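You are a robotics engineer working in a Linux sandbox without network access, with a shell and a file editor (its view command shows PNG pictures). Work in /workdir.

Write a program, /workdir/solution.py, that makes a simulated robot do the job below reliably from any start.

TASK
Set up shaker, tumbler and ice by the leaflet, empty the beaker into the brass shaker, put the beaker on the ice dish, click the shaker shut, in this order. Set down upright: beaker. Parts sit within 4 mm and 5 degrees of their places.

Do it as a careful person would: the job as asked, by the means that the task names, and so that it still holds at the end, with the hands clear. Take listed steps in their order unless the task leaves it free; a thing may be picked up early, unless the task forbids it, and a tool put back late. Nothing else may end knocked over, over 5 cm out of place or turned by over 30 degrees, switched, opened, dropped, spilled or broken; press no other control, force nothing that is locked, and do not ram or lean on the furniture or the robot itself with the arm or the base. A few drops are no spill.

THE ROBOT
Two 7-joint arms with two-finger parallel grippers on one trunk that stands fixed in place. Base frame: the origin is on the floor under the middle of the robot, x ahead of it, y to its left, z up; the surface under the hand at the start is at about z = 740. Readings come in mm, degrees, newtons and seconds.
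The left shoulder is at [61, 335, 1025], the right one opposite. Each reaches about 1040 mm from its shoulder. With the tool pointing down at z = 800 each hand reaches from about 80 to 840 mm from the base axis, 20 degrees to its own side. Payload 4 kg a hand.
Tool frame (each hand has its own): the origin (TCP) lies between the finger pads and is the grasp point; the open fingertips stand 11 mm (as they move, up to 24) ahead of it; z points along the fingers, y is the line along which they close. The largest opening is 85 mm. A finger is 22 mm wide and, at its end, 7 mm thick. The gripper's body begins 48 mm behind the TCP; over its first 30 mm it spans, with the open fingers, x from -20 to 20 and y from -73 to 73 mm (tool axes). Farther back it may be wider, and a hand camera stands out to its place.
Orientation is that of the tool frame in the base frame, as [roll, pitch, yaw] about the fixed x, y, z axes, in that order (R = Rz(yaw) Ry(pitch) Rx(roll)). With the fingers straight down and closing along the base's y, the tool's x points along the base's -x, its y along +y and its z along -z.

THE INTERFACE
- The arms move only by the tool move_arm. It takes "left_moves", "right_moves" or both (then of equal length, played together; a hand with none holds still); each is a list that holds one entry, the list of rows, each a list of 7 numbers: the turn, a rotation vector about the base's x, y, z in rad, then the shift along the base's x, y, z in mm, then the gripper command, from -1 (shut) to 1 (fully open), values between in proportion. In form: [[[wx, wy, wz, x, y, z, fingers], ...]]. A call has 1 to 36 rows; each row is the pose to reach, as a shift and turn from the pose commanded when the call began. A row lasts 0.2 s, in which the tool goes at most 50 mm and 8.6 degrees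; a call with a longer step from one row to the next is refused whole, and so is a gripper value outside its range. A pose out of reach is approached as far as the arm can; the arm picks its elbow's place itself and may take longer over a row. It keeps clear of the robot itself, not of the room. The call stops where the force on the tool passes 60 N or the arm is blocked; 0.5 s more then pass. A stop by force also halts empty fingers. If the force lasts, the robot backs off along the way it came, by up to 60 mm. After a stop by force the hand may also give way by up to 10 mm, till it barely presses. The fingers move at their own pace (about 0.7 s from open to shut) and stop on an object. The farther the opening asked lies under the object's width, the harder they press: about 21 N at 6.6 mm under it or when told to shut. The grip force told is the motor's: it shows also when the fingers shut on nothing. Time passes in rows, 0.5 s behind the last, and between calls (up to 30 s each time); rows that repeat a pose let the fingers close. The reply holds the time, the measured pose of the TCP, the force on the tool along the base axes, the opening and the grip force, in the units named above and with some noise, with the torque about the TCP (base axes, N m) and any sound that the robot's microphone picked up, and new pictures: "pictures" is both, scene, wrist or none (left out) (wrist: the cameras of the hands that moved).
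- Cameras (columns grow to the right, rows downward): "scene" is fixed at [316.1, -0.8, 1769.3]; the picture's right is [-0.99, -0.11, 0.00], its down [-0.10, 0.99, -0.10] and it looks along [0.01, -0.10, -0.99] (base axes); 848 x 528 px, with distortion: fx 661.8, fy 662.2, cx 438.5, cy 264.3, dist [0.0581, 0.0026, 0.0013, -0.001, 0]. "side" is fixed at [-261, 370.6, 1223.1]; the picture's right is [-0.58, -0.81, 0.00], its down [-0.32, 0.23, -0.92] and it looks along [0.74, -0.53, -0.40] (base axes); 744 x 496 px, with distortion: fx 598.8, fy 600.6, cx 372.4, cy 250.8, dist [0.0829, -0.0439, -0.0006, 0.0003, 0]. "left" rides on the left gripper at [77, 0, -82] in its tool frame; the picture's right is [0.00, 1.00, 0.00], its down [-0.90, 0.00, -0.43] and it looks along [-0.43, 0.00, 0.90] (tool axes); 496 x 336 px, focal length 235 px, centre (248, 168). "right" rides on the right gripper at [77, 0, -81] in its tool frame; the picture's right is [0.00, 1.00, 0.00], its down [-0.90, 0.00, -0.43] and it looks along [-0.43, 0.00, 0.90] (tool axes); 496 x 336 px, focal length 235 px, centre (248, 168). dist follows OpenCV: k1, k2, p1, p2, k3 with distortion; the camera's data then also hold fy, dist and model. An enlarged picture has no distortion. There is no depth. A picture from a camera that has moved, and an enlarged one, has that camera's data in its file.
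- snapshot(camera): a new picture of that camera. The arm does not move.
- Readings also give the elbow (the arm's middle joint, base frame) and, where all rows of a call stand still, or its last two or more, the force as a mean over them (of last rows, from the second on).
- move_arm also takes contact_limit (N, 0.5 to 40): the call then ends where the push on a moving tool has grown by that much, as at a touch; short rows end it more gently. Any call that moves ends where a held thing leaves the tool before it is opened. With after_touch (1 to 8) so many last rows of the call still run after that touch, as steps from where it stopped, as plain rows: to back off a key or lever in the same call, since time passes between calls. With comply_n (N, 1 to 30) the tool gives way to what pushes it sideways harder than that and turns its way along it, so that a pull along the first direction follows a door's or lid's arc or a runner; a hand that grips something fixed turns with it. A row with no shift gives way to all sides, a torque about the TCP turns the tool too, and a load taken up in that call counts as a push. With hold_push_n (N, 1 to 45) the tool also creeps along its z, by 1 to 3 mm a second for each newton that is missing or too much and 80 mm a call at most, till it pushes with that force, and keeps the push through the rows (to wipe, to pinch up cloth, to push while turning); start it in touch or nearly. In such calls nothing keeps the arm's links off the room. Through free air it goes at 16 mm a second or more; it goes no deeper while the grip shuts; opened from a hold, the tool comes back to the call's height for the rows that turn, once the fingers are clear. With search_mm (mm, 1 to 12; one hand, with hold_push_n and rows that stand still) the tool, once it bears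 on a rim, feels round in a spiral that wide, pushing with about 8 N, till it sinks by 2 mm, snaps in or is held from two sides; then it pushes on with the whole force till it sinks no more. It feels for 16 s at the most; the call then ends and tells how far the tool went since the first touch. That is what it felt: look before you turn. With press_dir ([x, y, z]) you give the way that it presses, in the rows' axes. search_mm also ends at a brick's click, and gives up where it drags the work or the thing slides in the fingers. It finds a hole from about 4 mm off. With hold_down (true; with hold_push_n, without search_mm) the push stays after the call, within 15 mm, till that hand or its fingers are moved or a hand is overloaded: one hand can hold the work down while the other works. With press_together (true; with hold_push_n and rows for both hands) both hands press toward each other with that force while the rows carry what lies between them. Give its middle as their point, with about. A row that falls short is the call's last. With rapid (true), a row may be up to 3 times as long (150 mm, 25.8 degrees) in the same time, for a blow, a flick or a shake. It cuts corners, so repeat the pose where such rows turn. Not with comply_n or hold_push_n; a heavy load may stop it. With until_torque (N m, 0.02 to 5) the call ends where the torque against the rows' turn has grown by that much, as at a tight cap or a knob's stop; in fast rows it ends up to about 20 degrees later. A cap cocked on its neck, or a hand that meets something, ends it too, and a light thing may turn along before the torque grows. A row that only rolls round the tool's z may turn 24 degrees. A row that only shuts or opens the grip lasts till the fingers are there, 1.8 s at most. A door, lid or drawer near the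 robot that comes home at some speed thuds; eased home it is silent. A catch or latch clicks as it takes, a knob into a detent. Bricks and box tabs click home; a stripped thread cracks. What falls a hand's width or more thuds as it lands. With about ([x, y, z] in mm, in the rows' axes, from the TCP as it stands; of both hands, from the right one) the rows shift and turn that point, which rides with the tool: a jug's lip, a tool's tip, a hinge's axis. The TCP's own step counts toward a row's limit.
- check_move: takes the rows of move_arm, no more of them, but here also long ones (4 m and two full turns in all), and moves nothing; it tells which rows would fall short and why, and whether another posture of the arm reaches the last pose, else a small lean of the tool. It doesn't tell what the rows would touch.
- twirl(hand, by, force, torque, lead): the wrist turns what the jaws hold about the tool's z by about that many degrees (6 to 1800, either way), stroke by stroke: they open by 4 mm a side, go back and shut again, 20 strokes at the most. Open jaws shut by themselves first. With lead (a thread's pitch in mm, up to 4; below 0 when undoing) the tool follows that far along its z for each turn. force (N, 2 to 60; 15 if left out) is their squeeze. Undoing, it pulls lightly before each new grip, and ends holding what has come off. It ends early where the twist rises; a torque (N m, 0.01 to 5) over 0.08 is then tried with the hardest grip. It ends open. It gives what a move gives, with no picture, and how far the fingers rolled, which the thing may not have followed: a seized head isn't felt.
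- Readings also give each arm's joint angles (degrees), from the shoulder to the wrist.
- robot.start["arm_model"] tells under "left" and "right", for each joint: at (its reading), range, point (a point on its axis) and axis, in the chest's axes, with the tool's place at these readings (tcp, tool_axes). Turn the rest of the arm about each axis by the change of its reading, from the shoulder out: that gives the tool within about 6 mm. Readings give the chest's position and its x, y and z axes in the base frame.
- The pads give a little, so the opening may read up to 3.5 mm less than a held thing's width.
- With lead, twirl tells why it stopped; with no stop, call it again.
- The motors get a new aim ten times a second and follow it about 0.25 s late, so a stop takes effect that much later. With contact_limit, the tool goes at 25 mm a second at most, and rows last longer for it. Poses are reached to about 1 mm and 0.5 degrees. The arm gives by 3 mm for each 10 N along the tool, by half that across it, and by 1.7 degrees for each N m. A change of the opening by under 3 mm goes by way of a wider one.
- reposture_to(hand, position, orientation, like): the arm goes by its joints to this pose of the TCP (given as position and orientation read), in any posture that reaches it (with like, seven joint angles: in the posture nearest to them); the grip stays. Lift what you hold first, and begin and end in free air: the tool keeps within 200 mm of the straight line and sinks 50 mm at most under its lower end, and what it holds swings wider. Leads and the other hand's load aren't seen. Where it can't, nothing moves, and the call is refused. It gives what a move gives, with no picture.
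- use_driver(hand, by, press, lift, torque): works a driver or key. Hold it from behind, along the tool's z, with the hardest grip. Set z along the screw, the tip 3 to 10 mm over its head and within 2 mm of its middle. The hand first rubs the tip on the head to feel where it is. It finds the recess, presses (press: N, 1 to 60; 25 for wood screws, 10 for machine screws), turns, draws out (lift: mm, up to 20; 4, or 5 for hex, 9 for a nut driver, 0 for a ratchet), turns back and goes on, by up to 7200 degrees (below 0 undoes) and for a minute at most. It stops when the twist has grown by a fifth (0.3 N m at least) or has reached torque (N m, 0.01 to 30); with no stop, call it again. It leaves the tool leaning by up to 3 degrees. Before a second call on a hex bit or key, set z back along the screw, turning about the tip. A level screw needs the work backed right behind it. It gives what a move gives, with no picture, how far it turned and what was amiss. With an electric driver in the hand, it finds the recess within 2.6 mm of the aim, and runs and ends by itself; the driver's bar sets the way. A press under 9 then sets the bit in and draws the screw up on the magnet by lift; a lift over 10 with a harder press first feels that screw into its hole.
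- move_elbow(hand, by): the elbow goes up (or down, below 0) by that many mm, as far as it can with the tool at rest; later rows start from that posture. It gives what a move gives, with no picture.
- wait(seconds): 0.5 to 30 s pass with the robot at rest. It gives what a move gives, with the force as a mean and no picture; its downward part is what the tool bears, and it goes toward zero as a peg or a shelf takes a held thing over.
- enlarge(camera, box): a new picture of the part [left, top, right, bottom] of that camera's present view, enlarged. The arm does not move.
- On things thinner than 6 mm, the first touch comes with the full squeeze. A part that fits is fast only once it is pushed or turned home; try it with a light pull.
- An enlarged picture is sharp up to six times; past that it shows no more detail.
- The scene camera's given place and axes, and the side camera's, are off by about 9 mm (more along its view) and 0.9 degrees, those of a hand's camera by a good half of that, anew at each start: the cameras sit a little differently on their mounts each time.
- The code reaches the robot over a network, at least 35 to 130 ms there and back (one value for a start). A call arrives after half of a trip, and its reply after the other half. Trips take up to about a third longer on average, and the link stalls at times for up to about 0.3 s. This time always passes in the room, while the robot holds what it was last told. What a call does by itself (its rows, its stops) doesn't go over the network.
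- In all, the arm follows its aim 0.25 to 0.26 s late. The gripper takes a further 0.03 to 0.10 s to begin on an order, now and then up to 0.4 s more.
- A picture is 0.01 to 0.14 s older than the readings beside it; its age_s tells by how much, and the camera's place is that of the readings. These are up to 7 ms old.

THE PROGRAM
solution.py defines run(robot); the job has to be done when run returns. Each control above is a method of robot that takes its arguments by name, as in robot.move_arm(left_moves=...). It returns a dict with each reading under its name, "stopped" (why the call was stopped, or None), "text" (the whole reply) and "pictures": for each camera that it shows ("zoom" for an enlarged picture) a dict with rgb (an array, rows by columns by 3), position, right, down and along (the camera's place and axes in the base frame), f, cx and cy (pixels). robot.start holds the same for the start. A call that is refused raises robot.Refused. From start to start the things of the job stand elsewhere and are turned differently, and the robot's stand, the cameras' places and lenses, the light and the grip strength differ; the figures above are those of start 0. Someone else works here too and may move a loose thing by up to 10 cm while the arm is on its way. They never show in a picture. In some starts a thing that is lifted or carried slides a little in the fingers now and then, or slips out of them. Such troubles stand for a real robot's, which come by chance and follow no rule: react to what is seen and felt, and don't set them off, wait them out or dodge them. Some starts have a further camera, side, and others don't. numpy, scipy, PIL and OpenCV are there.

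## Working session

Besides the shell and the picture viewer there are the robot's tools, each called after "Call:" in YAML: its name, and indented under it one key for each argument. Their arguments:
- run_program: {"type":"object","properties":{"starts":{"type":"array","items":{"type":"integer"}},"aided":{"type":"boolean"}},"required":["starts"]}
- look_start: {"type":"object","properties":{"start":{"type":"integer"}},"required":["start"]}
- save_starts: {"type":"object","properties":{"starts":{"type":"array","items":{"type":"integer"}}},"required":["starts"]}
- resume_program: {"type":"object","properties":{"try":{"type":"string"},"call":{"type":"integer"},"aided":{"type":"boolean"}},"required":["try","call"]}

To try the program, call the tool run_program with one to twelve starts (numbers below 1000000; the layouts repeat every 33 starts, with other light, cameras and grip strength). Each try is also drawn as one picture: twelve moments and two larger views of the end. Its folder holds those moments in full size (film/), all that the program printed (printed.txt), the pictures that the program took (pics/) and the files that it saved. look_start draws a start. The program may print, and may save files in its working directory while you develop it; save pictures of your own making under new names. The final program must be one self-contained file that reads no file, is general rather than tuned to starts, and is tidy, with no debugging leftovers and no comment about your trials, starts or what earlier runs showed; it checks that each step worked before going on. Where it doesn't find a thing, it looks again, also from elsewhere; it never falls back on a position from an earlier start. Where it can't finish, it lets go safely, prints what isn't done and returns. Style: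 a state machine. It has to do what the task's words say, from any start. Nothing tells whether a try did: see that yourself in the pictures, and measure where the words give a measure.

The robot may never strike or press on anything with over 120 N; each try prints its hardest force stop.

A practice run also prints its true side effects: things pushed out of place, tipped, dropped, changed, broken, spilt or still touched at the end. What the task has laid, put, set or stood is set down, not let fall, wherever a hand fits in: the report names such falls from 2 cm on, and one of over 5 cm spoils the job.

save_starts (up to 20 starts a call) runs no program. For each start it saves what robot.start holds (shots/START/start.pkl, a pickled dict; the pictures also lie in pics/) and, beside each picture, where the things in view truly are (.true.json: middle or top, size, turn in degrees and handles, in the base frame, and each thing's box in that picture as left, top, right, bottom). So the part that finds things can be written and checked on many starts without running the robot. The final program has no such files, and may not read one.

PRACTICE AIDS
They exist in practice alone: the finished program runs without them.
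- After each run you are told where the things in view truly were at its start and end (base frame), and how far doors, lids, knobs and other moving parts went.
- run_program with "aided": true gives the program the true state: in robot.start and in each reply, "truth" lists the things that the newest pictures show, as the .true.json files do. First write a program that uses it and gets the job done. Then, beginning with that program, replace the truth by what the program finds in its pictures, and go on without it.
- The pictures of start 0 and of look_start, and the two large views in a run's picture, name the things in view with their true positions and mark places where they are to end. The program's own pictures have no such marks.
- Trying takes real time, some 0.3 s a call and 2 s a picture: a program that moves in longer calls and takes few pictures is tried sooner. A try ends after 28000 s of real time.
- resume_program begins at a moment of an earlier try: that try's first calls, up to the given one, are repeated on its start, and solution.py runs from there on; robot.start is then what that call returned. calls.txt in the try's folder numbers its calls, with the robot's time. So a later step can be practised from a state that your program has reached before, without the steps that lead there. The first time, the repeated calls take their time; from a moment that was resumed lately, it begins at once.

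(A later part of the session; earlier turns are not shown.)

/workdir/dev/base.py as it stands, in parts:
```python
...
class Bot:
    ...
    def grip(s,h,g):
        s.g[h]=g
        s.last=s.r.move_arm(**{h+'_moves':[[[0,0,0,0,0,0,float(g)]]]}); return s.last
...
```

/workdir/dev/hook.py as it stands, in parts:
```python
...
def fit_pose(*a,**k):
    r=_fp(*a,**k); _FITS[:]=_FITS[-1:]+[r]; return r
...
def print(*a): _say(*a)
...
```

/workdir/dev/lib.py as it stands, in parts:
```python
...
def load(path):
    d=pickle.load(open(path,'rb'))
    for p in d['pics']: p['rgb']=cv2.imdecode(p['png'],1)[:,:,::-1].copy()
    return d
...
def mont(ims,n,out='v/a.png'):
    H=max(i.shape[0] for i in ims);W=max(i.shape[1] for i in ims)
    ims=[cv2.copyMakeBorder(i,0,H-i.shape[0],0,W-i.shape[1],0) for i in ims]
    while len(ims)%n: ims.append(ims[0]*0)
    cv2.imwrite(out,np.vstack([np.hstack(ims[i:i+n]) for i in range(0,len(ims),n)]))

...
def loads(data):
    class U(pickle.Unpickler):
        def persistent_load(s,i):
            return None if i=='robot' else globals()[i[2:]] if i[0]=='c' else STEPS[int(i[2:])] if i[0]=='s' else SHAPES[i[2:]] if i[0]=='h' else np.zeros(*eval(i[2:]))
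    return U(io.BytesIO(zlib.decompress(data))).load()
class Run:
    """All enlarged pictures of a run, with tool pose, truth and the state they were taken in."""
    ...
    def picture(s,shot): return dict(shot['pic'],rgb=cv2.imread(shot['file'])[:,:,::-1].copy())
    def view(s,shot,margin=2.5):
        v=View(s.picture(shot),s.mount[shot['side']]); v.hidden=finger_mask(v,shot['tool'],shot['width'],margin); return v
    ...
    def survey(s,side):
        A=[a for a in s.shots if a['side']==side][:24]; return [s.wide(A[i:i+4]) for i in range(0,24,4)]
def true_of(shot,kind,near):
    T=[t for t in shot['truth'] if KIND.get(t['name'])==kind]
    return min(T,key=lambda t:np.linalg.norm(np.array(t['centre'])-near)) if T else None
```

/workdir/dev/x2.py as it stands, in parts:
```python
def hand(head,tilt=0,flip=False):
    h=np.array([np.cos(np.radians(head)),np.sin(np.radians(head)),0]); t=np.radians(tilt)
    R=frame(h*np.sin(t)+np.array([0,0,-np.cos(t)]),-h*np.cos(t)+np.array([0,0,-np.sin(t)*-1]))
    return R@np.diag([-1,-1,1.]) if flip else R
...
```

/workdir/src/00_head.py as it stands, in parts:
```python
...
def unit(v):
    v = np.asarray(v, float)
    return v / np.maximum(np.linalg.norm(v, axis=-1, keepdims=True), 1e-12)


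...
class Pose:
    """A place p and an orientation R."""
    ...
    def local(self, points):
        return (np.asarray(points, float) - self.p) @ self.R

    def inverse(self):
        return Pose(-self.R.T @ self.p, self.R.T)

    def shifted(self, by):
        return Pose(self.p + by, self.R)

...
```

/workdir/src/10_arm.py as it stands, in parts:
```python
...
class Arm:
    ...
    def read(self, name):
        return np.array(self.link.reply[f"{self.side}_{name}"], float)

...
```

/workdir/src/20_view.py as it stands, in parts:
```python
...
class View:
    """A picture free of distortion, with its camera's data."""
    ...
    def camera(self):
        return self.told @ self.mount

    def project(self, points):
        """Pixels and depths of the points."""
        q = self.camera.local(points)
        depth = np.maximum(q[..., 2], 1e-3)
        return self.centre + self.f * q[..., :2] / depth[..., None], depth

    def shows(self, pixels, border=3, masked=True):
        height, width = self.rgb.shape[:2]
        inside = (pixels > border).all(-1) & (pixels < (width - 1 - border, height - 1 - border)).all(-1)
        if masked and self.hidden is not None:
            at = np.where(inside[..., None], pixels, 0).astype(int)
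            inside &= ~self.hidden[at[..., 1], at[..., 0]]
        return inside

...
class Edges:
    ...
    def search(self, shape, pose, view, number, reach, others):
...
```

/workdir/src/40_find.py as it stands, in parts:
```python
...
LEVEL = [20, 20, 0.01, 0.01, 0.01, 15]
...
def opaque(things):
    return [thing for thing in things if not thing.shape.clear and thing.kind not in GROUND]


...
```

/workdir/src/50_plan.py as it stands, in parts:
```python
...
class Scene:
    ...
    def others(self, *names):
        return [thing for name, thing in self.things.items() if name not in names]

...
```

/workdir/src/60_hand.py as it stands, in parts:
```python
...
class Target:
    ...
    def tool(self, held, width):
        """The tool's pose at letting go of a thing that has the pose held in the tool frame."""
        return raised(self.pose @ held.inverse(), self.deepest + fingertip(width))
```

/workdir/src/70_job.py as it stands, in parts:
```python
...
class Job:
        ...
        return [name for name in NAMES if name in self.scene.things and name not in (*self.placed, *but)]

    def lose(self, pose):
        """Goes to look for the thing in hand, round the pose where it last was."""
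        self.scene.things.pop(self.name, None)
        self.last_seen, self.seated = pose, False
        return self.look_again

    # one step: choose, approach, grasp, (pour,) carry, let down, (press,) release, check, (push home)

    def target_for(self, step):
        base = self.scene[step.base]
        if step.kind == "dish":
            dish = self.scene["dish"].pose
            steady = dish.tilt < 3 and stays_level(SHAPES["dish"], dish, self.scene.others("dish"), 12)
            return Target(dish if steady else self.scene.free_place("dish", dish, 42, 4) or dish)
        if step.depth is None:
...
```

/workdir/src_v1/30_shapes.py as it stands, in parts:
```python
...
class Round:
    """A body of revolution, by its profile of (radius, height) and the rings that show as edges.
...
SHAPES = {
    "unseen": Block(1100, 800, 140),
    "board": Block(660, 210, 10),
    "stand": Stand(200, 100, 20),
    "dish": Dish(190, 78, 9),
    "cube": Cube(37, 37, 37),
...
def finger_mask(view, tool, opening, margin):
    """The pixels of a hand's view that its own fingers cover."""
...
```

View /workdir/v/a.png

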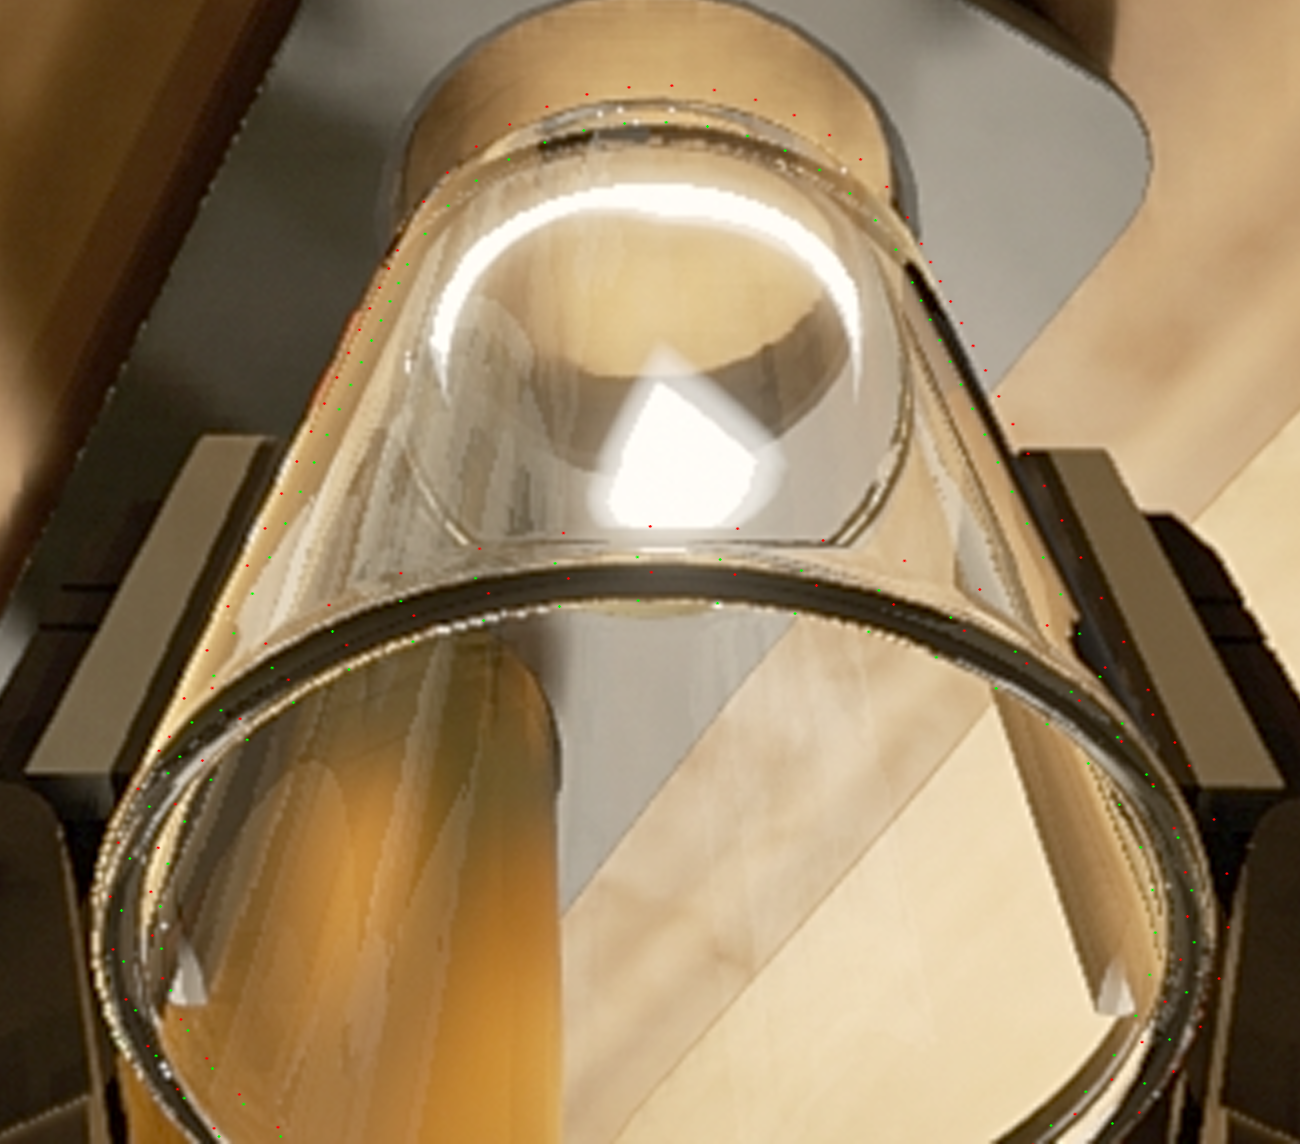

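```bash
cd /workdir && cat > dev/t22.py <<'EOF'
exec(open('/workdir/dev/lib.py').read())
D=[]
for d in sorted(glob.glob('runs/01[68]_start*')):
    name=d.split('/')[-1]
    try: r=Run(name)
    except Exception as e: continue
    n=0
    for sh in r.shots:
        if sh['state'] not in('carry','let_down','pour') or not sh['file']: continue
        try: j=loads(sh['ck'][3])
        except Exception as e: continue
        held=j.hand.held
        if held is None: continue
        t=true_of(sh,held.kind,sh['tool'].p)
        if t is None: continue
        first=[s for s in r.shots if s['ck'] is sh['ck']][0] is sh
        if not first: continue
        pic=r.picture(sh)
        D.append(dict(run=name,call=sh['call'],kind=held.kind,state=sh['state'],pic=pic,mount=(r.mount[sh['side']].p,r.mount[sh['side']].R),tool=(sh['tool'].p,sh['tool'].R),width=sh['width'],grip=(j.grip.p,j.grip.R),truth=t,side=sh['side']))
pickle.dump(D,open('data/held.pkl','wb'))
from collections import Counter
print(Counter((d['run'][:3],d['kind'],d['state']) for d in D))
EOF
python3 dev/t22.py; cat >> dev/lib.py <<'EOF'
def held_view(d):
    v=View(d['pic'],Pose(*d['mount'])); tool=Pose(*d['tool']); v.hidden=finger_mask(v,tool,d['width'],2.5); v.told=tool.inverse()@v.told
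    return v,Pose(*d['grip']).inverse(),tool.local(np.array(d['truth']['centre'],float))
EOF
cat > dev/t23.py <<'EOF'
exec(open('/workdir/dev/lib.py').read())
D=[d for d in pickle.load(open('data/held.pkl','rb')) if d['kind']=='tumbler' and d['state']=='carry']
ims=[]
for d in D[:12]:
    v,prior,c=held_view(d); print(d['run'],d['call'],c)
    ims.append(v.rgb[:,60:440,::-1].copy())
mont(ims,4)
EOF
python3 dev/t23.py
```

```text
Counter({('018', 'cube', 'carry'): 24, ('016', 'cube', 'carry'): 23, ('018', 'tumbler', 'let_down'): 20, ('016', 'shaker', 'carry'): 19, ('016', 'cap', 'carry'): 19, ('016', 'tumbler', 'carry'): 17, ('016', 'beaker', 'pour'): 15, ('016', 'beaker', 'carry'): 15, ('018', 'shaker', 'let_down'): 12, ('018', 'shaker', 'carry'): 10, ('018', 'tumbler', 'carry'): 10, ('016', 'lid', 'carry'): 9, ('018', 'beaker', 'pour'): 8, ('018', 'beaker', 'carry'): 8, ('018', 'strainer', 'carry'): 8, ('018', 'lid', 'carry'): 8, ('018', 'cap', 'carry'): 8, ('016', 'strainer', 'carry'): 6, ('018', 'dish', 'carry'): 2, ('016', 'dish', 'carry'): 1})
016_start12 148 [-2.18  0.16  9.5 ]
016_start23 126 [ 2.08  0.2  11.1 ]
016_start24 163 [-0.16  0.48  9.7 ]
016_start26 167 [1.32 0.14 8.8 ]
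016_start26 174 [0.25 0.38 8.91]
016_start26 181 [ 1.21 -0.06  9.56]
016_start26 188 [0.46 0.94 8.63]
016_start26 195 [0.65 0.62 9.23]
016_start29 134 [ 0.77  0.01 11.6 ]
016_start29 141 [ 0.59  0.52 11.54]
016_start29 148 [ 0.89 -0.53 11.44]
016_start29 155 [ 1.17  0.26 11.04]
```

View /workdir/v/a.png

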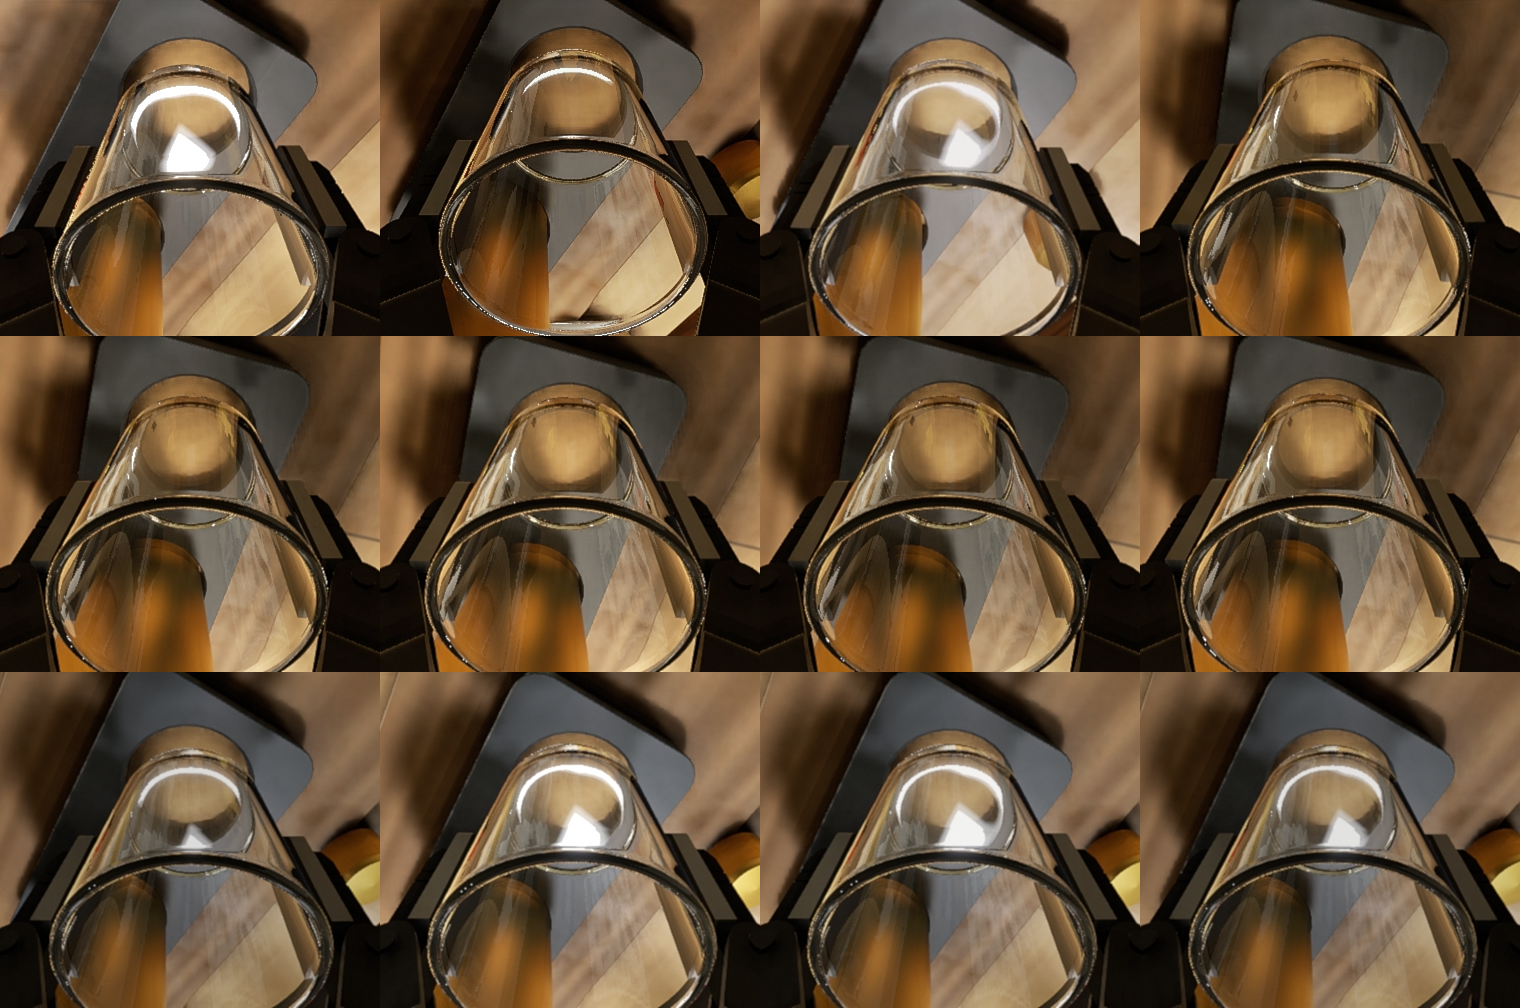

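```bash
cd /workdir && cat > dev/t24.py <<'EOF'
exec(open('/workdir/dev/lib.py').read())
D=[d for d in pickle.load(open('data/held.pkl','rb')) if d['kind']=='tumbler' and d['state']=='carry']
seen=set();DD=[]
for d in D:
    if d['run'] in seen: continue
    seen.add(d['run']); DD.append(held_view(d))
print(len(DD))
def ev(shape,freedom=[4,0.3,4,0.5,5,0.5]):
    E=[];S=[]
    for v,prior,c in DD:
        pose,s=fit_pose(shape,prior,[v],3,freedom=freedom); E.append(np.append(pose(shape.middle)-c,pose.p[0]-c[0])); S.append(s)
    E=np.array(E); return E.mean(0),E.std(0),np.abs(E[:,3]).max().round(1),np.mean(S).round(3)
print('prior',np.mean([p(SHAPES['tumbler'].middle)-c for v,p,c in DD],0),np.std([p(SHAPES['tumbler'].middle)-c for v,p,c in DD],0))
for r in (30.6,31.0,31.4,31.8):
  for z in (70.4,71.2):
    for b in (0.9,1.1):
        print(r,z,b,*ev(Round([(29.5, 0), (32.8, 71.5)], [(r, z)], bead=b, clear=True)))
EOF
python3 dev/t24.py
```

```text
16
prior [-0.47 -0.14  1.09] [1.34 0.36 0.99]
30.6 70.4 0.9 [-0.61 -0.22  0.43 -2.77] [1.24 0.52 0.98 3.55] 12.4 0.654
30.6 70.4 1.1 [-0.89 -0.17  0.59 -3.2 ] [1.17 0.48 0.91 3.35] 12.4 0.639
30.6 71.2 0.9 [-1.25 -0.14  0.8  -3.89] [1.34 0.46 1.15 3.28] 12.7 0.667
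30.6 71.2 1.1 [-1.12 -0.17  0.88 -3.68] [1.47 0.43 1.08 3.42] 12.7 0.647
31.0 70.4 0.9 [-1.19 -0.14  0.52 -3.46] [1.39 0.4  1.08 3.21] 11.4 0.674
31.0 70.4 1.1 [-1.52 -0.15  0.9  -3.77] [1.78 0.42 1.41 3.25] 11.5 0.652
31.0 71.2 0.9 [-1.29 -0.25  1.11 -3.69] [1.28 0.53 1.05 3.27] 11.7 0.671
31.0 71.2 1.1 [-1.55 -0.15  1.3  -3.99] [1.58 0.45 1.05 3.24] 11.7 0.65
31.4 70.4 0.9 [-1.44 -0.2   0.88 -3.41] [1.54 0.54 1.13 3.45] 11.7 0.681
31.4 70.4 1.1 [-1.66 -0.15  1.02 -3.71] [1.55 0.46 0.95 3.29] 11.6 0.662
31.4 71.2 0.9 [-1.79 -0.06  1.43 -4.05] [1.41 0.4  1.18 3.14] 12.0 0.682
31.4 71.2 1.1 [-1.72 -0.14  1.39 -3.98] [1.56 0.45 1.12 3.3 ] 12.0 0.666
31.8 70.4 0.9 [-1.82 -0.16  1.15 -3.67] [1.58 0.44 0.96 3.41] 11.8 0.678
31.8 70.4 1.1 [-1.92 -0.15  1.49 -3.75] [1.56 0.45 0.95 3.33] 11.8 0.659
31.8 71.2 0.9 [-1.58 -0.19  1.28 -3.6 ] [1.43 0.43 1.36 3.49] 12.2 0.684
31.8 71.2 1.1 [-1.89 -0.14  1.48 -3.96] [1.55 0.45 1.23 3.37] 12.2 0.673
```

```bash
cd /workdir && cat > dev/t25.py <<'EOF'
import pickle,sys,numpy as np
np.set_printoptions(precision=2,suppress=True,linewidth=170)
L=pickle.load(open(f'/workdir/runs/{sys.argv[1]}/log.pkl','rb'))['log']
for i in range(int(sys.argv[2])-1,int(sys.argv[3])):
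    n,k,r=L[i]
    if n!='move_arm': continue
    s='left' if 'left_moves' in k else 'right'
    print(i+1,len(k[s+'_moves'][0]),k.get('contact_limit'),np.array(r[s+'_position']),np.array(r[s+'_wrist_force']),np.array(r[s+'_moment']),(r['stopped'] or '')[:20])
print(L[int(sys.argv[2])][2].get('text'))
EOF
python3 dev/t25.py 018_start41 274 300; python3 dev/t25.py 018_start41 172 184
```

```text
275 3 None [418.7 -77.2 829.8] [-0.9 -0.9 -1.7] [ 0.02 -0.02 -0.01] 
276 3 2.5 [418.2 -77.6 821.5] [-0.2  0.2 -1.6] [ 0.   -0.03  0.  ] 
277 21 2.5 [417.4 -76.1 813.8] [-0.6  0.1 -1.4] [ 0.01 -0.03 -0.05] stopped in row 9 (ri
278 3 None [416.9 -77.6 826. ] [ 1.3  1.  -2. ] [ 0.01 -0.02  0.  ] 
280 2 None [419.5 -78.  830.7] [-1.2  0.2 -0.5] [-0.03  0.04  0.02] 
281 4 2.5 [421.  -80.1 822.2] [-0.1  0.1 -1.4] [0.02 0.   0.  ] 
282 21 2.5 [420.1 -79.5 815.5] [-0.6 -0.1 -2.1] [ 0.01  0.   -0.03] stopped in row 7 (ri
283 3 None [420.2 -79.2 827.5] [ 0.1  0.1 -2.6] [-0.01 -0.02  0.01] 
285 2 None [418.9 -76.9 831.1] [ 0.1 -0.6 -0.9] [-0.01  0.03  0.  ] 
286 4 2.5 [418.  -77.3 822.2] [ 0.  -0.8 -1.7] [ 0.   -0.03  0.  ] 
287 21 2.5 [419.2 -78.2 815.1] [ 0.3 -0.2 -1.2] [ 0.01 -0.03  0.05] stopped in row 9 (ri
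288 3 None [419.6 -77.  828.2] [ 0.6  0.  -1.6] [ 0.02 -0.02 -0.02] 
290 2 None [420.2 -77.9 831. ] [-0.2  1.  -1.6] [0.   0.01 0.03] 
291 4 2.5 [420.9 -77.8 820.6] [-0.4  0.9 -1.6] [ 0.01 -0.02  0.01] 
292 20 2.5 [420.6 -78.6 815. ] [-0.7 -0.3 -1.7] [ 0.    0.01 -0.01] stopped in row 7 (ri
293 3 None [420.9 -78.1 827.3] [ 0.5  0.1 -1.6] [0.04 0.02 0.  ] 
295 2 None [417.9 -78.1 829.7] [-0.4 -0.9 -2.1] [0.01 0.03 0.01] 
296 3 2.5 [416.9 -77.3 821.4] [ 0.  -0.5 -1.8] [-0.02  0.   -0.01] 
297 21 2.5 [417.6 -78.  814.9] [ 0.  -0.3 -1.2] [-0.01 -0.01 -0.01] stopped in row 9 (ri
298 3 None [417.8 -77.2 826.7] [ 0.5 -0.2 -1. ] [-0.01  0.01 -0.03] 
300 2 None [421.  -77.2 829.4] [ 0.6 -1.1 -2.1] [ 0.    0.01 -0.01] 
clock: 354.2
left_position: [370.8, 615.8, 1046.0]
left_orientation: [-179.7, 0.4, 41.9]
left_wrist_force: [0.1, -0.1, -0.1]
left_moment: [-0.01, 0.0, -0.02]
left_grip_width: 85.3
left_grasp_force: 0.0
left_joint angles: [-80.8, 26.5, -59.0, 85.6, 22.9, 81.2, -21.1]
left_elbow: [81.8, 509.7, 1405.6]
right_position: [418.7, -77.2, 829.8]
right_orientation: [-179.7, -0.6, -59.8]
right_wrist_force: [-0.9, -0.9, -1.7]
right_moment: [0.02, -0.02, -0.01]
right_grip_width: 64.0
right_grasp_force: 38.9
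right_joint angles: [39.7, 33.2, 6.1, 105.9, -4.1, 40.9, -91.3]
right_elbow: [240.5, -188.3, 1373.9]
right joints allow a turn about the tool's z of: [140.0, -330.0]
chest position: [0.1, 0.0, 1024.9]
chest axes: [[1.0, 0.0, 0.0], [0.0, 1.0, 0.0], [0.0, 0.0, 1.0]]
172 3 None [468.7 157.3 850.5] [ 0.6 -1.9  2.3] [-0.07  0.08  0.  ] 
173 5 2.5 [468.9 157.1 850.4] [-0.4 -0.2 -0.5] [0.04 0.02 0.  ] stopped in row 2 (ri
174 3 None [468.6 156.9 861.1] [ 0.5  0.5 -2.1] [ 0.04  0.02 -0.02] 
176 3 None [467.1 157.5 850.8] [-0.2 -1.2  2.9] [ 0.    0.1  -0.02] 
177 5 2.5 [467.6 157.  850.4] [-0.6 -1.3 -1.2] [-0.06  0.04  0.01] stopped in row 2 (ri
178 3 None [467.6 157.5 861.9] [ 0.1  0.7 -2.1] [0.01 0.   0.02] 
180 3 None [469.4 156.2 850.2] [-0.2 -0.4  1.4] [0.02 0.05 0.04] 
181 4 2.5 [469.7 155.8 850. ] [ 1.  -1.1  1.2] [-0.01 -0.02 -0.01] stopped in row 2 (ri
182 3 None [468.9 156.2 861.8] [ 0.8 -0.7 -1.9] [-0.03 -0.02 -0.01] 
184 3 None [467.  156.8 849.4] [-0.1 -1.7  2.9] [-0.11  0.19  0.03] 
clock: 222.3
left_position: [373.9, 615.5, 1044.8]
left_orientation: [-179.9, 0.2, 41.9]
left_wrist_force: [-0.3, -0.4, 0.7]
left_moment: [-0.01, 0.01, -0.02]
left_grip_width: 85.3
left_grasp_force: 0.0
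left_joint angles: [-62.1, 18.9, -27.6, 86.3, 8.9, 77.3, -8.1]
left_elbow: [114.6, 450.2, 1422.6]
right_position: [468.9, 157.1, 850.4]
right_orientation: [-179.8, -60.5, 135.1]
right_wrist_force: [-0.4, -0.2, -0.5]
right_moment: [0.04, 0.02, 0.0]
right_grip_width: 79.9
right_grasp_force: 39.7
right_joint angles: [14.6, 75.9, -36.2, 48.1, -23.1, 79.5, 112.6]
right_elbow: [456.9, -234.2, 1131.9]
right joints allow a turn about the tool's z of: [300.0, -90.0]
chest position: [0.1, 0.0, 1024.9]
chest axes: [[1.0, 0.0, 0.0], [0.0, 1.0, 0.0], [0.0, 0.0, 1.0]]
stopped in row 2 (right hand): the force on the tool changed by as much as was asked; the commanded pose now lies on the row's line, as far along as the tool got
```

```bash
cd /workdir && cat > dev/t26.py <<'EOF'
import pickle,sys,numpy as np,glob
from scipy.spatial.transform import Rotation as Ro
np.set_printoptions(precision=2,suppress=True,linewidth=170)
D=[];still=[]
for f in glob.glob('/workdir/runs/018_*/log.pkl'):
    L=pickle.load(open(f,'rb'))['log']; prev={}; pd={}
    for i,(n,k,r) in enumerate(L):
        if isinstance(r,str): continue
        if n=='reposture_to': prev={};pd={}
        if n!='move_arm': continue
        s='left' if 'left_moves' in k else 'right'; o='right' if s=='left' else 'left'
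        p=np.array(r[s+'_position']); R=Ro.from_euler('xyz',r[s+'_orientation'],degrees=True)
        if o in prev and prev[o] is not None: still.append(np.array(r[o+'_position'])-prev[o][0]); prev[o]=(np.array(r[o+'_position']),Ro.from_euler('xyz',r[o+'_orientation'],degrees=True))
        if r['stopped']: prev[s]=None; pd[s]=None; continue
        row=np.array(k[s+'_moves'][0][-1])
        if prev.get(s) is not None:
            d=np.append(p-prev[s][0]-row[3:6],np.degrees((R*(Ro.from_rotvec(row[:3])*prev[s][1]).inv()).as_rotvec()))
            D.append((np.linalg.norm(row[3:6]),d,pd.get(s),len(k[s+'_moves'][0]))); pd[s]=d
        prev[s]=(p,R)
print('idle hand',np.std(still,0),len(still))
for lo,hi in ((0,0.01),(0.01,5),(5,20),(20,60),(60,150),(150,2000)):
    A=[a for a in D if lo<=a[0]<hi]; d=np.array([a[1] for a in A]); B=[a for a in A if a[2] is not None]
    if len(A)<3: continue
    x=np.array([a[1] for a in B]);y=np.array([a[2] for a in B])
    print(lo,hi,len(A),'std',1.48*np.median(abs(d),0),'corr',np.array([np.corrcoef(x[:,c],y[:,c])[0,1] for c in range(6)]))
EOF
python3 dev/t26.py
```

```text
idle hand [0.09 0.1  0.08] 866
0 0.01 116 std [0.15 0.15 0.3  0.   0.   0.  ] corr [-0.29 -0.28  0.16 -0.29 -0.42 -0.17]
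0.01 5 18 std [0.59 0.19 0.76 0.22 0.22 0.21] corr [ 0.26 -0.5   0.85 -0.53  0.79 -0.52]
5 20 308 std [0.68 0.7  0.71 0.16 0.17 0.22] corr [-0.35 -0.41 -0.29 -0.27 -0.35 -0.43]
20 60 234 std [0.9  0.89 0.82 0.03 0.02 0.06] corr [-0.16 -0.19 -0.19 -0.27 -0.23 -0.1 ]
60 150 254 std [0.9  0.92 0.88 0.14 0.12 0.13] corr [-0.5  -0.42 -0.33 -0.11 -0.22 -0.41]
150 2000 275 std [1.13 1.25 1.32 0.2  0.15 0.18] corr [-0.38 -0.33 -0.25 -0.15 -0.18 -0.43]
```

```bash
cd /workdir && cat > dev/t25.py <<'EOF'
import pickle,sys,numpy as np
np.set_printoptions(precision=2,suppress=True,linewidth=170)
L=pickle.load(open(f'/workdir/runs/{sys.argv[1]}/log.pkl','rb'))['log']
for i in range(int(sys.argv[2])-1,int(sys.argv[3])):
    n,k,r=L[i]
    T=[(t['centre'],t['tilt']) for t in r.get('truth',[]) if len(sys.argv)>4 and sys.argv[4] in t['name']] if isinstance(r,dict) else ''
    if n!='move_arm': print(i+1,n,T); continue
    s='left' if 'left_moves' in k else 'right'
    print(i+1,r['clock'],len(k[s+'_moves'][0]),k.get('contact_limit'),np.array(r[s+'_position']),np.array(r[s+'_wrist_force']),np.array(r[s+'_moment']),r[s+'_grip_width'],r[s+'_grasp_force'],(r['stopped'] or '')[:20],T)
EOF
python3 dev/t25.py 018_start41 156 166 'brass'; grep -n "held" runs/01[678]_*/log.txt | awk '{print $1,$2,$5,$8,$9,$10,$11,$12}' | python3 -c "
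import sys,re
for l in sys.stdin:
    m=re.search(r'err\[\s*([-\d.]+)\s+([-\d.]+)\s+([-\d.]+)',l)
" ; python3 - <<'EOF'
exec(open('/workdir/dev/lib.py').read())
D=pickle.load(open('/workdir/data/held.pkl','rb'))
for d in D:
    if d['state']=='let_down': continue
    v,prior,c=held_view(d); e=c-prior(SHAPES[d['kind']].middle)
    if np.linalg.norm(e)>4.5: print(d['run'],d['call'],d['kind'],d['state'],'true-prior (tool)',e,'down is',-Pose(*d['tool']).R[2],d['truth']['tilt'],d['width'])
EOF
```

```text
156 197.5 3 None [512.5 113.6 864.4] [-0.4  0.1 -0.5] [ 0.    0.01 -0.02] 85.1 0.1  [([466.0, 160.0, 809.0], 0)]
157 enlarge [([466.0, 160.0, 809.0], 0)]
158 198.7 2 None [503.2 121.7 858.4] [0.6 0.2 0.5] [ 0.   -0.01  0.  ] 85.1 0.1  [([466.0, 160.0, 809.0], 0)]
159 201.6 2 3 [467.8 157.  827.3] [0.1 0.2 0.9] [-0.02 -0.02  0.05] 85.1 0.0  [([465.0, 160.0, 809.0], 0)]
160 203.3 1 None [468.1 156.9 827.4] [ 0.  -0.4  0.6] [ 0.02  0.07 -0.03] 77.2 39.6  [([465.0, 160.0, 809.0], 0)]
161 205.7 1 14 [468.1 155.7 854.4] [0.4 0.2 3.2] [-0.06  0.1   0.  ] 81.0 40.0  [([473.0, 153.0, 810.0], 2)]
162 check_move [([473.0, 153.0, 810.0], 2)]
163 208.6 9 None [420.7  25.1 872.6] [-1.4  1.6  4.5] [-0.11  0.   -0.02] 81.0 39.9  [([426.0, 22.0, 829.0], 3)]
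164 enlarge [([426.0, 22.0, 829.0], 3)]
165 210.0 3 None [421.5  26.4 868.3] [-1.   4.9 13.3] [-0.08 -0.09  0.02] 79.9 39.4  [([426.0, 23.0, 828.0], 4)]
166 212.2 4 None [421.6  22.4 901.5] [-0.3  0.1 -2.6] [0.02 0.03 0.03] 79.9 39.8  [([426.0, 19.0, 861.0], 3)]
016_start23 167 cube carry true-prior (tool) [-4.3  -0.55 -2.6 ] down is [-0.   -0.01  1.  ] 90 36.6
016_start23 227 beaker pour true-prior (tool) [ 5.08 -0.04 -1.04] down is [-0.91  0.    0.42] 1 55.1
016_start23 238 beaker carry true-prior (tool) [5.31 0.14 0.25] down is [-0.91 -0.    0.41] 1 55.1
016_start24 225 cube carry true-prior (tool) [0.14 0.4  6.  ] down is [-0.  0.  1.] 1 36.7
016_start26 217 cube carry true-prior (tool) [ 0.61 -0.09  4.6 ] down is [0. 0. 1.] 3 36.6
016_start26 255 cube carry true-prior (tool) [ 0.1  -0.44  6.4 ] down is [-0.  0.  1.] 0 36.8
016_start3 269 strainer carry true-prior (tool) [-6.17  0.5  -0.49] down is [0.   0.01 1.  ] 6 15.3
018_start36 206 cube carry true-prior (tool) [ 5.    0.53 -1.9 ] down is [-0.   -0.01  1.  ] 0 36.7
018_start41 164 shaker carry true-prior (tool) [-25.82   1.57   0.69] down is [-0.87  0.    0.49] 3 81.0
018_start41 171 shaker carry true-prior (tool) [-22.07   0.38   0.18] down is [-0.86 -0.    0.51] 3 79.9
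018_start49 305 strainer carry true-prior (tool) [ 0.9  -0.17 -4.5 ] down is [-0.  0.  1.] 0 15.0
018_start59 165 shaker carry true-prior (tool) [4.89 0.4  1.7 ] down is [-0.86  0.    0.5 ] 2 77.4
018_start59 290 beaker carry true-prior (tool) [-10.36   0.02   3.05] down is [-0.9  -0.    0.44] 0 55.3
```

```bash
cd /workdir && cat > dev/t27.py <<'EOF'
exec(open('/workdir/dev/lib.py').read())
H=[];S=[]
for d in sorted(glob.glob('runs/01[68]_start*')):
    name=d.split('/')[-1]
    try: r=Run(name); j0=r.job; j0.scene
    except Exception as e: continue
    for sh in r.shots:
        if sh['state']!='approach' or not sh['file']: continue
        j=loads(sh['ck'][3])
        if j.name!='tumbler': continue
        th=j.scene['tumbler']; t=true_of(sh,'tumbler',th.centre)
        if t and np.linalg.norm(th.centre-t['centre'])<6: H.append((r.view(sh),th.pose,np.array(t['centre'])))
        break
    try:
        V=r.survey('right')+r.survey('left'); th=j0.scene['tumbler']; t=[true_of(v.shot,'tumbler',th.centre) for v in V]; t=[a for a in t if a][0]
        keep=[]
        for v in V:
            u,z=v.project(th.centre)
            if v.shows(u,-60):
                h=int(v.f*75/z); x0,y0=np.maximum(u.astype(int)-h,0); v.rgb=v.rgb[y0:int(u[1])+h,x0:int(u[0])+h].copy(); v.hidden=v.hidden[y0:int(u[1])+h,x0:int(u[0])+h].copy(); v.centre=v.centre-[x0,y0]
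                if min(v.rgb.shape[:2])>20: keep.append(v)
        S.append((keep,th.pose,np.array(t['centre']),opaque(j0.scene.others('tumbler'))))
    except Exception as e: print(name,repr(e))
print(len(H),len(S))
D=[d for d in pickle.load(open('data/held.pkl','rb')) if d['kind']=='tumbler' and d['state']=='carry']
DD=[held_view(d) for d in {d['run']:d for d in D[::-1]}.values()]
def stat(E,Sc): return f'{np.mean(E,0)}{np.std(E,0)} {np.mean(Sc):.3f}'
for r,z,b,foot in ((31.8,70.4,1.1,29.5),(31.2,70.4,1.1,29.5),(31.2,70.4,0.9,29.5),(30.8,70.4,0.9,29.5),(30.8,70.4,0.9,28.5),(31.0,70.8,0.9,28),(31,70.4,0.7,29.5),(30.5,70.4,0.9,29.5)):
    shape=Round([(foot, 0), (foot+0.1,1.5) if foot==29.5 else (29.55,1.5), (32.8, 71.5)], [(r, z)], bead=b, clear=True)
    out=[]
    F=[(fit_pose(shape,p,[v],3,freedom=[4,0.3,4,0.5,5,0.5]),c) for v,p,c in DD]; out.append(stat([f[0](shape.middle)-c for f,c in F],[f[1] for f,c in F]))
    F=[(fit_pose(shape,p,[v],5,(),LEVEL),c,v) for v,p,c in H]; out.append(stat([np.array([(f[0](shape.middle)-c)@unit((v.camera.p-c)*[1,1,0])]) for f,c,v in F],[f[1] for f,c,v in F]))
    F=[(fit_pose(shape,p,V,4,o),c) for V,p,c,o in S]; out.append(stat([f[0](shape.middle)-c for f,c in F],[f[1] for f,c in F]))
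    print(r,z,b,foot,'| held',out[0],'| hover',out[1],'| survey',out[2])
EOF
python3 dev/t27.py
```

```text
016_start12 IndexError('index 689 is out of bounds for axis 0 with size 672')
016_start17 IndexError('list index out of range')
016_start22 IndexError('index 1041 is out of bounds for axis 1 with size 992')
016_start3 IndexError('index 703 is out of bounds for axis 0 with size 672')
018_start50 IndexError('index 716 is out of bounds for axis 0 with size 672')
018_start62 IndexError('index 992 is out of bounds for axis 1 with size 992')
16 13
31.8 70.4 1.1 29.5 | held [-2.04 -0.16  1.47][1.58 0.48 0.91] 0.655 | hover [-0.59][0.75] 0.679 | survey [-0.11  0.68 -0.36][0.77 0.67 0.62] 0.655
31.2 70.4 1.1 29.5 | held [-1.76 -0.21  1.13][1.67 0.54 1.48] 0.656 | hover [-0.84][0.95] 0.628 | survey [-0.09  0.73 -0.11][0.76 0.67 0.64] 0.612
31.2 70.4 0.9 29.5 | held [-1.55 -0.18  0.7 ][1.33 0.49 1.12] 0.665 | hover [-1.25][0.68] 0.652 | survey [-0.07  0.72  0.04][0.79 0.69 0.62] 0.627
30.8 70.4 0.9 29.5 | held [-1.78 -0.15  1.04][1.57 0.41 1.4 ] 0.667 | hover [-1.06][0.97] 0.610 | survey [-0.13  0.82  0.25][0.82 0.7  0.72] 0.594
30.8 70.4 0.9 28.5 | held [-1.05 -0.2   0.51][1.18 0.39 1.04] 0.673 | hover [-0.97][1.] 0.613 | survey [-0.4   0.89 -0.26][0.85 0.63 0.82] 0.587
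31.0 70.8 0.9 28 | held [-0.9  -0.18  0.61][1.27 0.41 1.19] 0.676 | hover [-1.07][0.99] 0.646 | survey [-0.37  0.77 -0.56][0.8  0.55 0.74] 0.599
31 70.4 0.7 29.5 | held [-1.46 -0.2   0.7 ][1.66 0.48 1.  ] 0.650 | hover [-1.23][0.91] 0.650 | survey [-0.08  0.76  0.23][0.8  0.69 0.62] 0.617
30.5 70.4 0.9 29.5 | held [-0.9  -0.18  0.53][1.51 0.54 1.04] 0.653 | hover [-1.02][0.99] 0.588 | survey [-0.28  0.93  0.34][0.88 0.68 0.8 ] 0.584
```

```bash
cd /workdir && cat > dev/t28.py <<'EOF'
exec(open('/workdir/dev/lib.py').read())
D=[d for d in pickle.load(open('data/held.pkl','rb')) if d['state']!='let_down']
D=list({(d['run'],d['kind'],d['state']):d for d in D[::-1]}.values())
NEAR={"tumbler":Round([(28, 0), (29.55,1.5), (32.8, 71.5)], [(31, 70.8)], bead=0.9, clear=True)}
def measure(kind,prior,v,down):
    shape=NEAR.get(kind,SHAPES[kind]); F=[4,0.3,4,0.5,5,0.5]
    fits=[fit_pose(shape,prior,[v],3,freedom=F)]
    side=np.cross(down,[0,1,0])
    for a,b in ((0,0),(14,0),(28,0),(12,13),(12,-13),(26,14),(26,-14)):
        p,s=fit_pose(shape,prior.shifted(a*down+b*side),[v],12,freedom=[8,0.3,8,0.5,6,0.5])
        fits.append((p,s))
    merits=[s-(k>0)*0.04-0.003*np.linalg.norm(p(shape.middle)-prior(shape.middle)) for k,(p,s) in enumerate(fits)]
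    k=int(np.argmax(merits)); return fits[k]+(k,)
rng=np.random.default_rng(1); res={}
t0=time.time()
for d in D:
    v,prior,c=held_view(d); down=unit(-Pose(*d['tool']).R[2]*[1,0,1]); mid=SHAPES[d['kind']].middle; side=np.cross(down,[0,1,0])
    for mode in (0,1,2):
        far={0:0,1:rng.uniform(4,10),2:rng.uniform(10,28 if d['kind'] in('shaker','beaker','tumbler') else 14)}[mode]; a=rng.uniform(-np.pi,np.pi) if mode==1 else rng.uniform(-.6,.6)
        p0=prior if mode==0 else prior.shifted(c-prior(mid)-far*(np.cos(a)*down+np.sin(a)*side))
        p,s,k=measure(d['kind'],p0,v,down); e=np.linalg.norm(p(mid)-c)
        res.setdefault((d['kind'],mode),[]).append((e,s))
        if e>4.5: print(d['run'],d['call'],d['kind'],'mode',mode,f'far {far:.0f} err',p(mid)-c,f'{s:.2f} k{k}')
print((time.time()-t0)/len(D)/3)
for k,a in sorted(res.items()): a=np.array(a); print(k,len(a),'med err',np.median(a[:,0]).round(1),'bad',(a[:,0]>4.5).sum(),'min score',a[:,1].min().round(2))
EOF
python3 dev/t28.py
```

```text
018_start96 239 beaker mode 1 far 7 err [-0.06  0.04  7.09] 0.66 k1
018_start96 239 beaker mode 2 far 21 err [-0.51  0.29  8.26] 0.58 k3
018_start55 144 tumbler mode 1 far 9 err [-3.07 -0.21  3.82] 0.65 k0
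018_start50 230 dish mode 1 far 8 err [ 4.87 -0.52  2.05] 0.56 k0
018_start50 163 cube mode 2 far 13 err [ -3.75   0.2  -13.48] 0.63 k0
018_start49 280 beaker mode 1 far 6 err [-0.21 -0.01  4.96] 0.63 k0
018_start49 268 beaker mode 1 far 6 err [-1.03  0.43  6.01] 0.63 k0
018_start49 244 dish mode 1 far 8 err [1.86 0.62 4.63] 0.62 k1
018_start41 405 cube mode 1 far 9 err [-6.1  -0.47  6.66] 0.68 k1
018_start41 274 tumbler mode 1 far 8 err [-5.19  0.14  2.28] 0.66 k0
016_start5 155 tumbler mode 2 far 25 err [-6.96 -0.09  2.25] 0.64 k3
016_start3 176 cube mode 1 far 4 err [-5.51 -0.36 -6.24] 0.61 k4
016_start26 217 cube mode 1 far 7 err [-7.47  0.04 -1.4 ] 0.56 k0
016_start12 170 cube mode 1 far 7 err [ 0.62  0.31 14.  ] 0.53 k0
016_start12 148 tumbler mode 2 far 13 err [ 1.14 -0.2  -5.12] 0.64 k1
0.13251300140093733
('beaker', 0) 30 med err 1.3 bad 0 min score 0.65
('beaker', 1) 30 med err 1.6 bad 3 min score 0.55
('beaker', 2) 30 med err 1.4 bad 1 min score 0.54
('cap', 0) 14 med err 1.1 bad 0 min score 0.64
('cap', 1) 14 med err 1.2 bad 0 min score 0.54
('cap', 2) 14 med err 1.2 bad 0 min score 0.64
('cube', 0) 16 med err 1.4 bad 0 min score 0.69
('cube', 1) 16 med err 2.0 bad 4 min score 0.53
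('cube', 2) 16 med err 1.7 bad 1 min score 0.63
('dish', 0) 3 med err 1.0 bad 0 min score 0.57
('dish', 1) 3 med err 5.0 bad 2 min score 0.56
('dish', 2) 3 med err 2.5 bad 0 min score 0.65
('lid', 0) 14 med err 1.1 bad 0 min score 0.56
('lid', 1) 14 med err 1.1 bad 0 min score 0.56
('lid', 2) 14 med err 1.1 bad 0 min score 0.54
('shaker', 0) 17 med err 1.6 bad 0 min score 0.44
('shaker', 1) 17 med err 1.5 bad 0 min score 0.41
('shaker', 2) 17 med err 1.5 bad 0 min score 0.43
('strainer', 0) 14 med err 1.1 bad 0 min score 0.53
('strainer', 1) 14 med err 1.3 bad 0 min score 0.5
('strainer', 2) 14 med err 1.0 bad 0 min score 0.54
('tumbler', 0) 16 med err 1.6 bad 0 min score 0.6
('tumbler', 1) 16 med err 2.7 bad 2 min score 0.62
('tumbler', 2) 16 med err 2.2 bad 2 min score 0.63
```

```bash
cd /workdir && python3 - <<'EOF'
s=open('dev/t28.py').read()
s=s.replace("for a,b in ((0,0),(14,0),(28,0),(12,13),(12,-13),(26,14),(26,-14)):","for a,b in product(range(-6,31,6),range(-12,13,6)):").replace("[v],12,freedom=[8,0.3,8,0.5,6,0.5]","[v],5,freedom=F").replace("(k>0)*0.04-0.003*","(k>0)*0.01-0.0015*")
open('dev/t28b.py','w').write(s)
EOF
python3 dev/t28b.py
```

```text
018_start50 128 tumbler mode 1 far 5 err [-5.29 -0.27  5.13] 0.65 k19
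018_start49 280 beaker mode 2 far 15 err [-0.35  0.06  4.83] 0.64 k29
018_start49 244 dish mode 0 far 0 err [13.   -0.31 -0.52] 0.75 k6
018_start49 244 dish mode 1 far 8 err [13.04 -0.26 -0.49] 0.75 k1
018_start49 244 dish mode 2 far 12 err [13.1  -0.26 -0.55] 0.75 k16
018_start41 274 tumbler mode 1 far 8 err [-5.19  0.14  2.28] 0.66 k0
018_start36 183 tumbler mode 2 far 26 err [-0.29 -0.38 -5.67] 0.64 k18
0.4528624742261825
('beaker', 0) 30 med err 1.2 bad 0 min score 0.66
('beaker', 1) 30 med err 1.3 bad 0 min score 0.66
('beaker', 2) 30 med err 1.4 bad 1 min score 0.64
('cap', 0) 14 med err 1.1 bad 0 min score 0.64
('cap', 1) 14 med err 1.2 bad 0 min score 0.64
('cap', 2) 14 med err 1.2 bad 0 min score 0.65
('cube', 0) 16 med err 1.5 bad 0 min score 0.71
('cube', 1) 16 med err 1.4 bad 0 min score 0.7
('cube', 2) 16 med err 1.3 bad 0 min score 0.71
('dish', 0) 3 med err 4.2 bad 1 min score 0.7
('dish', 1) 3 med err 2.5 bad 1 min score 0.7
('dish', 2) 3 med err 2.6 bad 1 min score 0.7
('lid', 0) 14 med err 1.1 bad 0 min score 0.56
('lid', 1) 14 med err 1.2 bad 0 min score 0.56
('lid', 2) 14 med err 1.1 bad 0 min score 0.56
('shaker', 0) 17 med err 1.6 bad 0 min score 0.43
('shaker', 1) 17 med err 1.5 bad 0 min score 0.43
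('shaker', 2) 17 med err 1.5 bad 0 min score 0.44
('strainer', 0) 14 med err 1.1 bad 0 min score 0.53
('strainer', 1) 14 med err 1.0 bad 0 min score 0.54
('strainer', 2) 14 med err 1.0 bad 0 min score 0.54
('tumbler', 0) 16 med err 1.5 bad 0 min score 0.64
('tumbler', 1) 16 med err 2.1 bad 2 min score 0.64
('tumbler', 2) 16 med err 2.3 bad 1 min score 0.64
```

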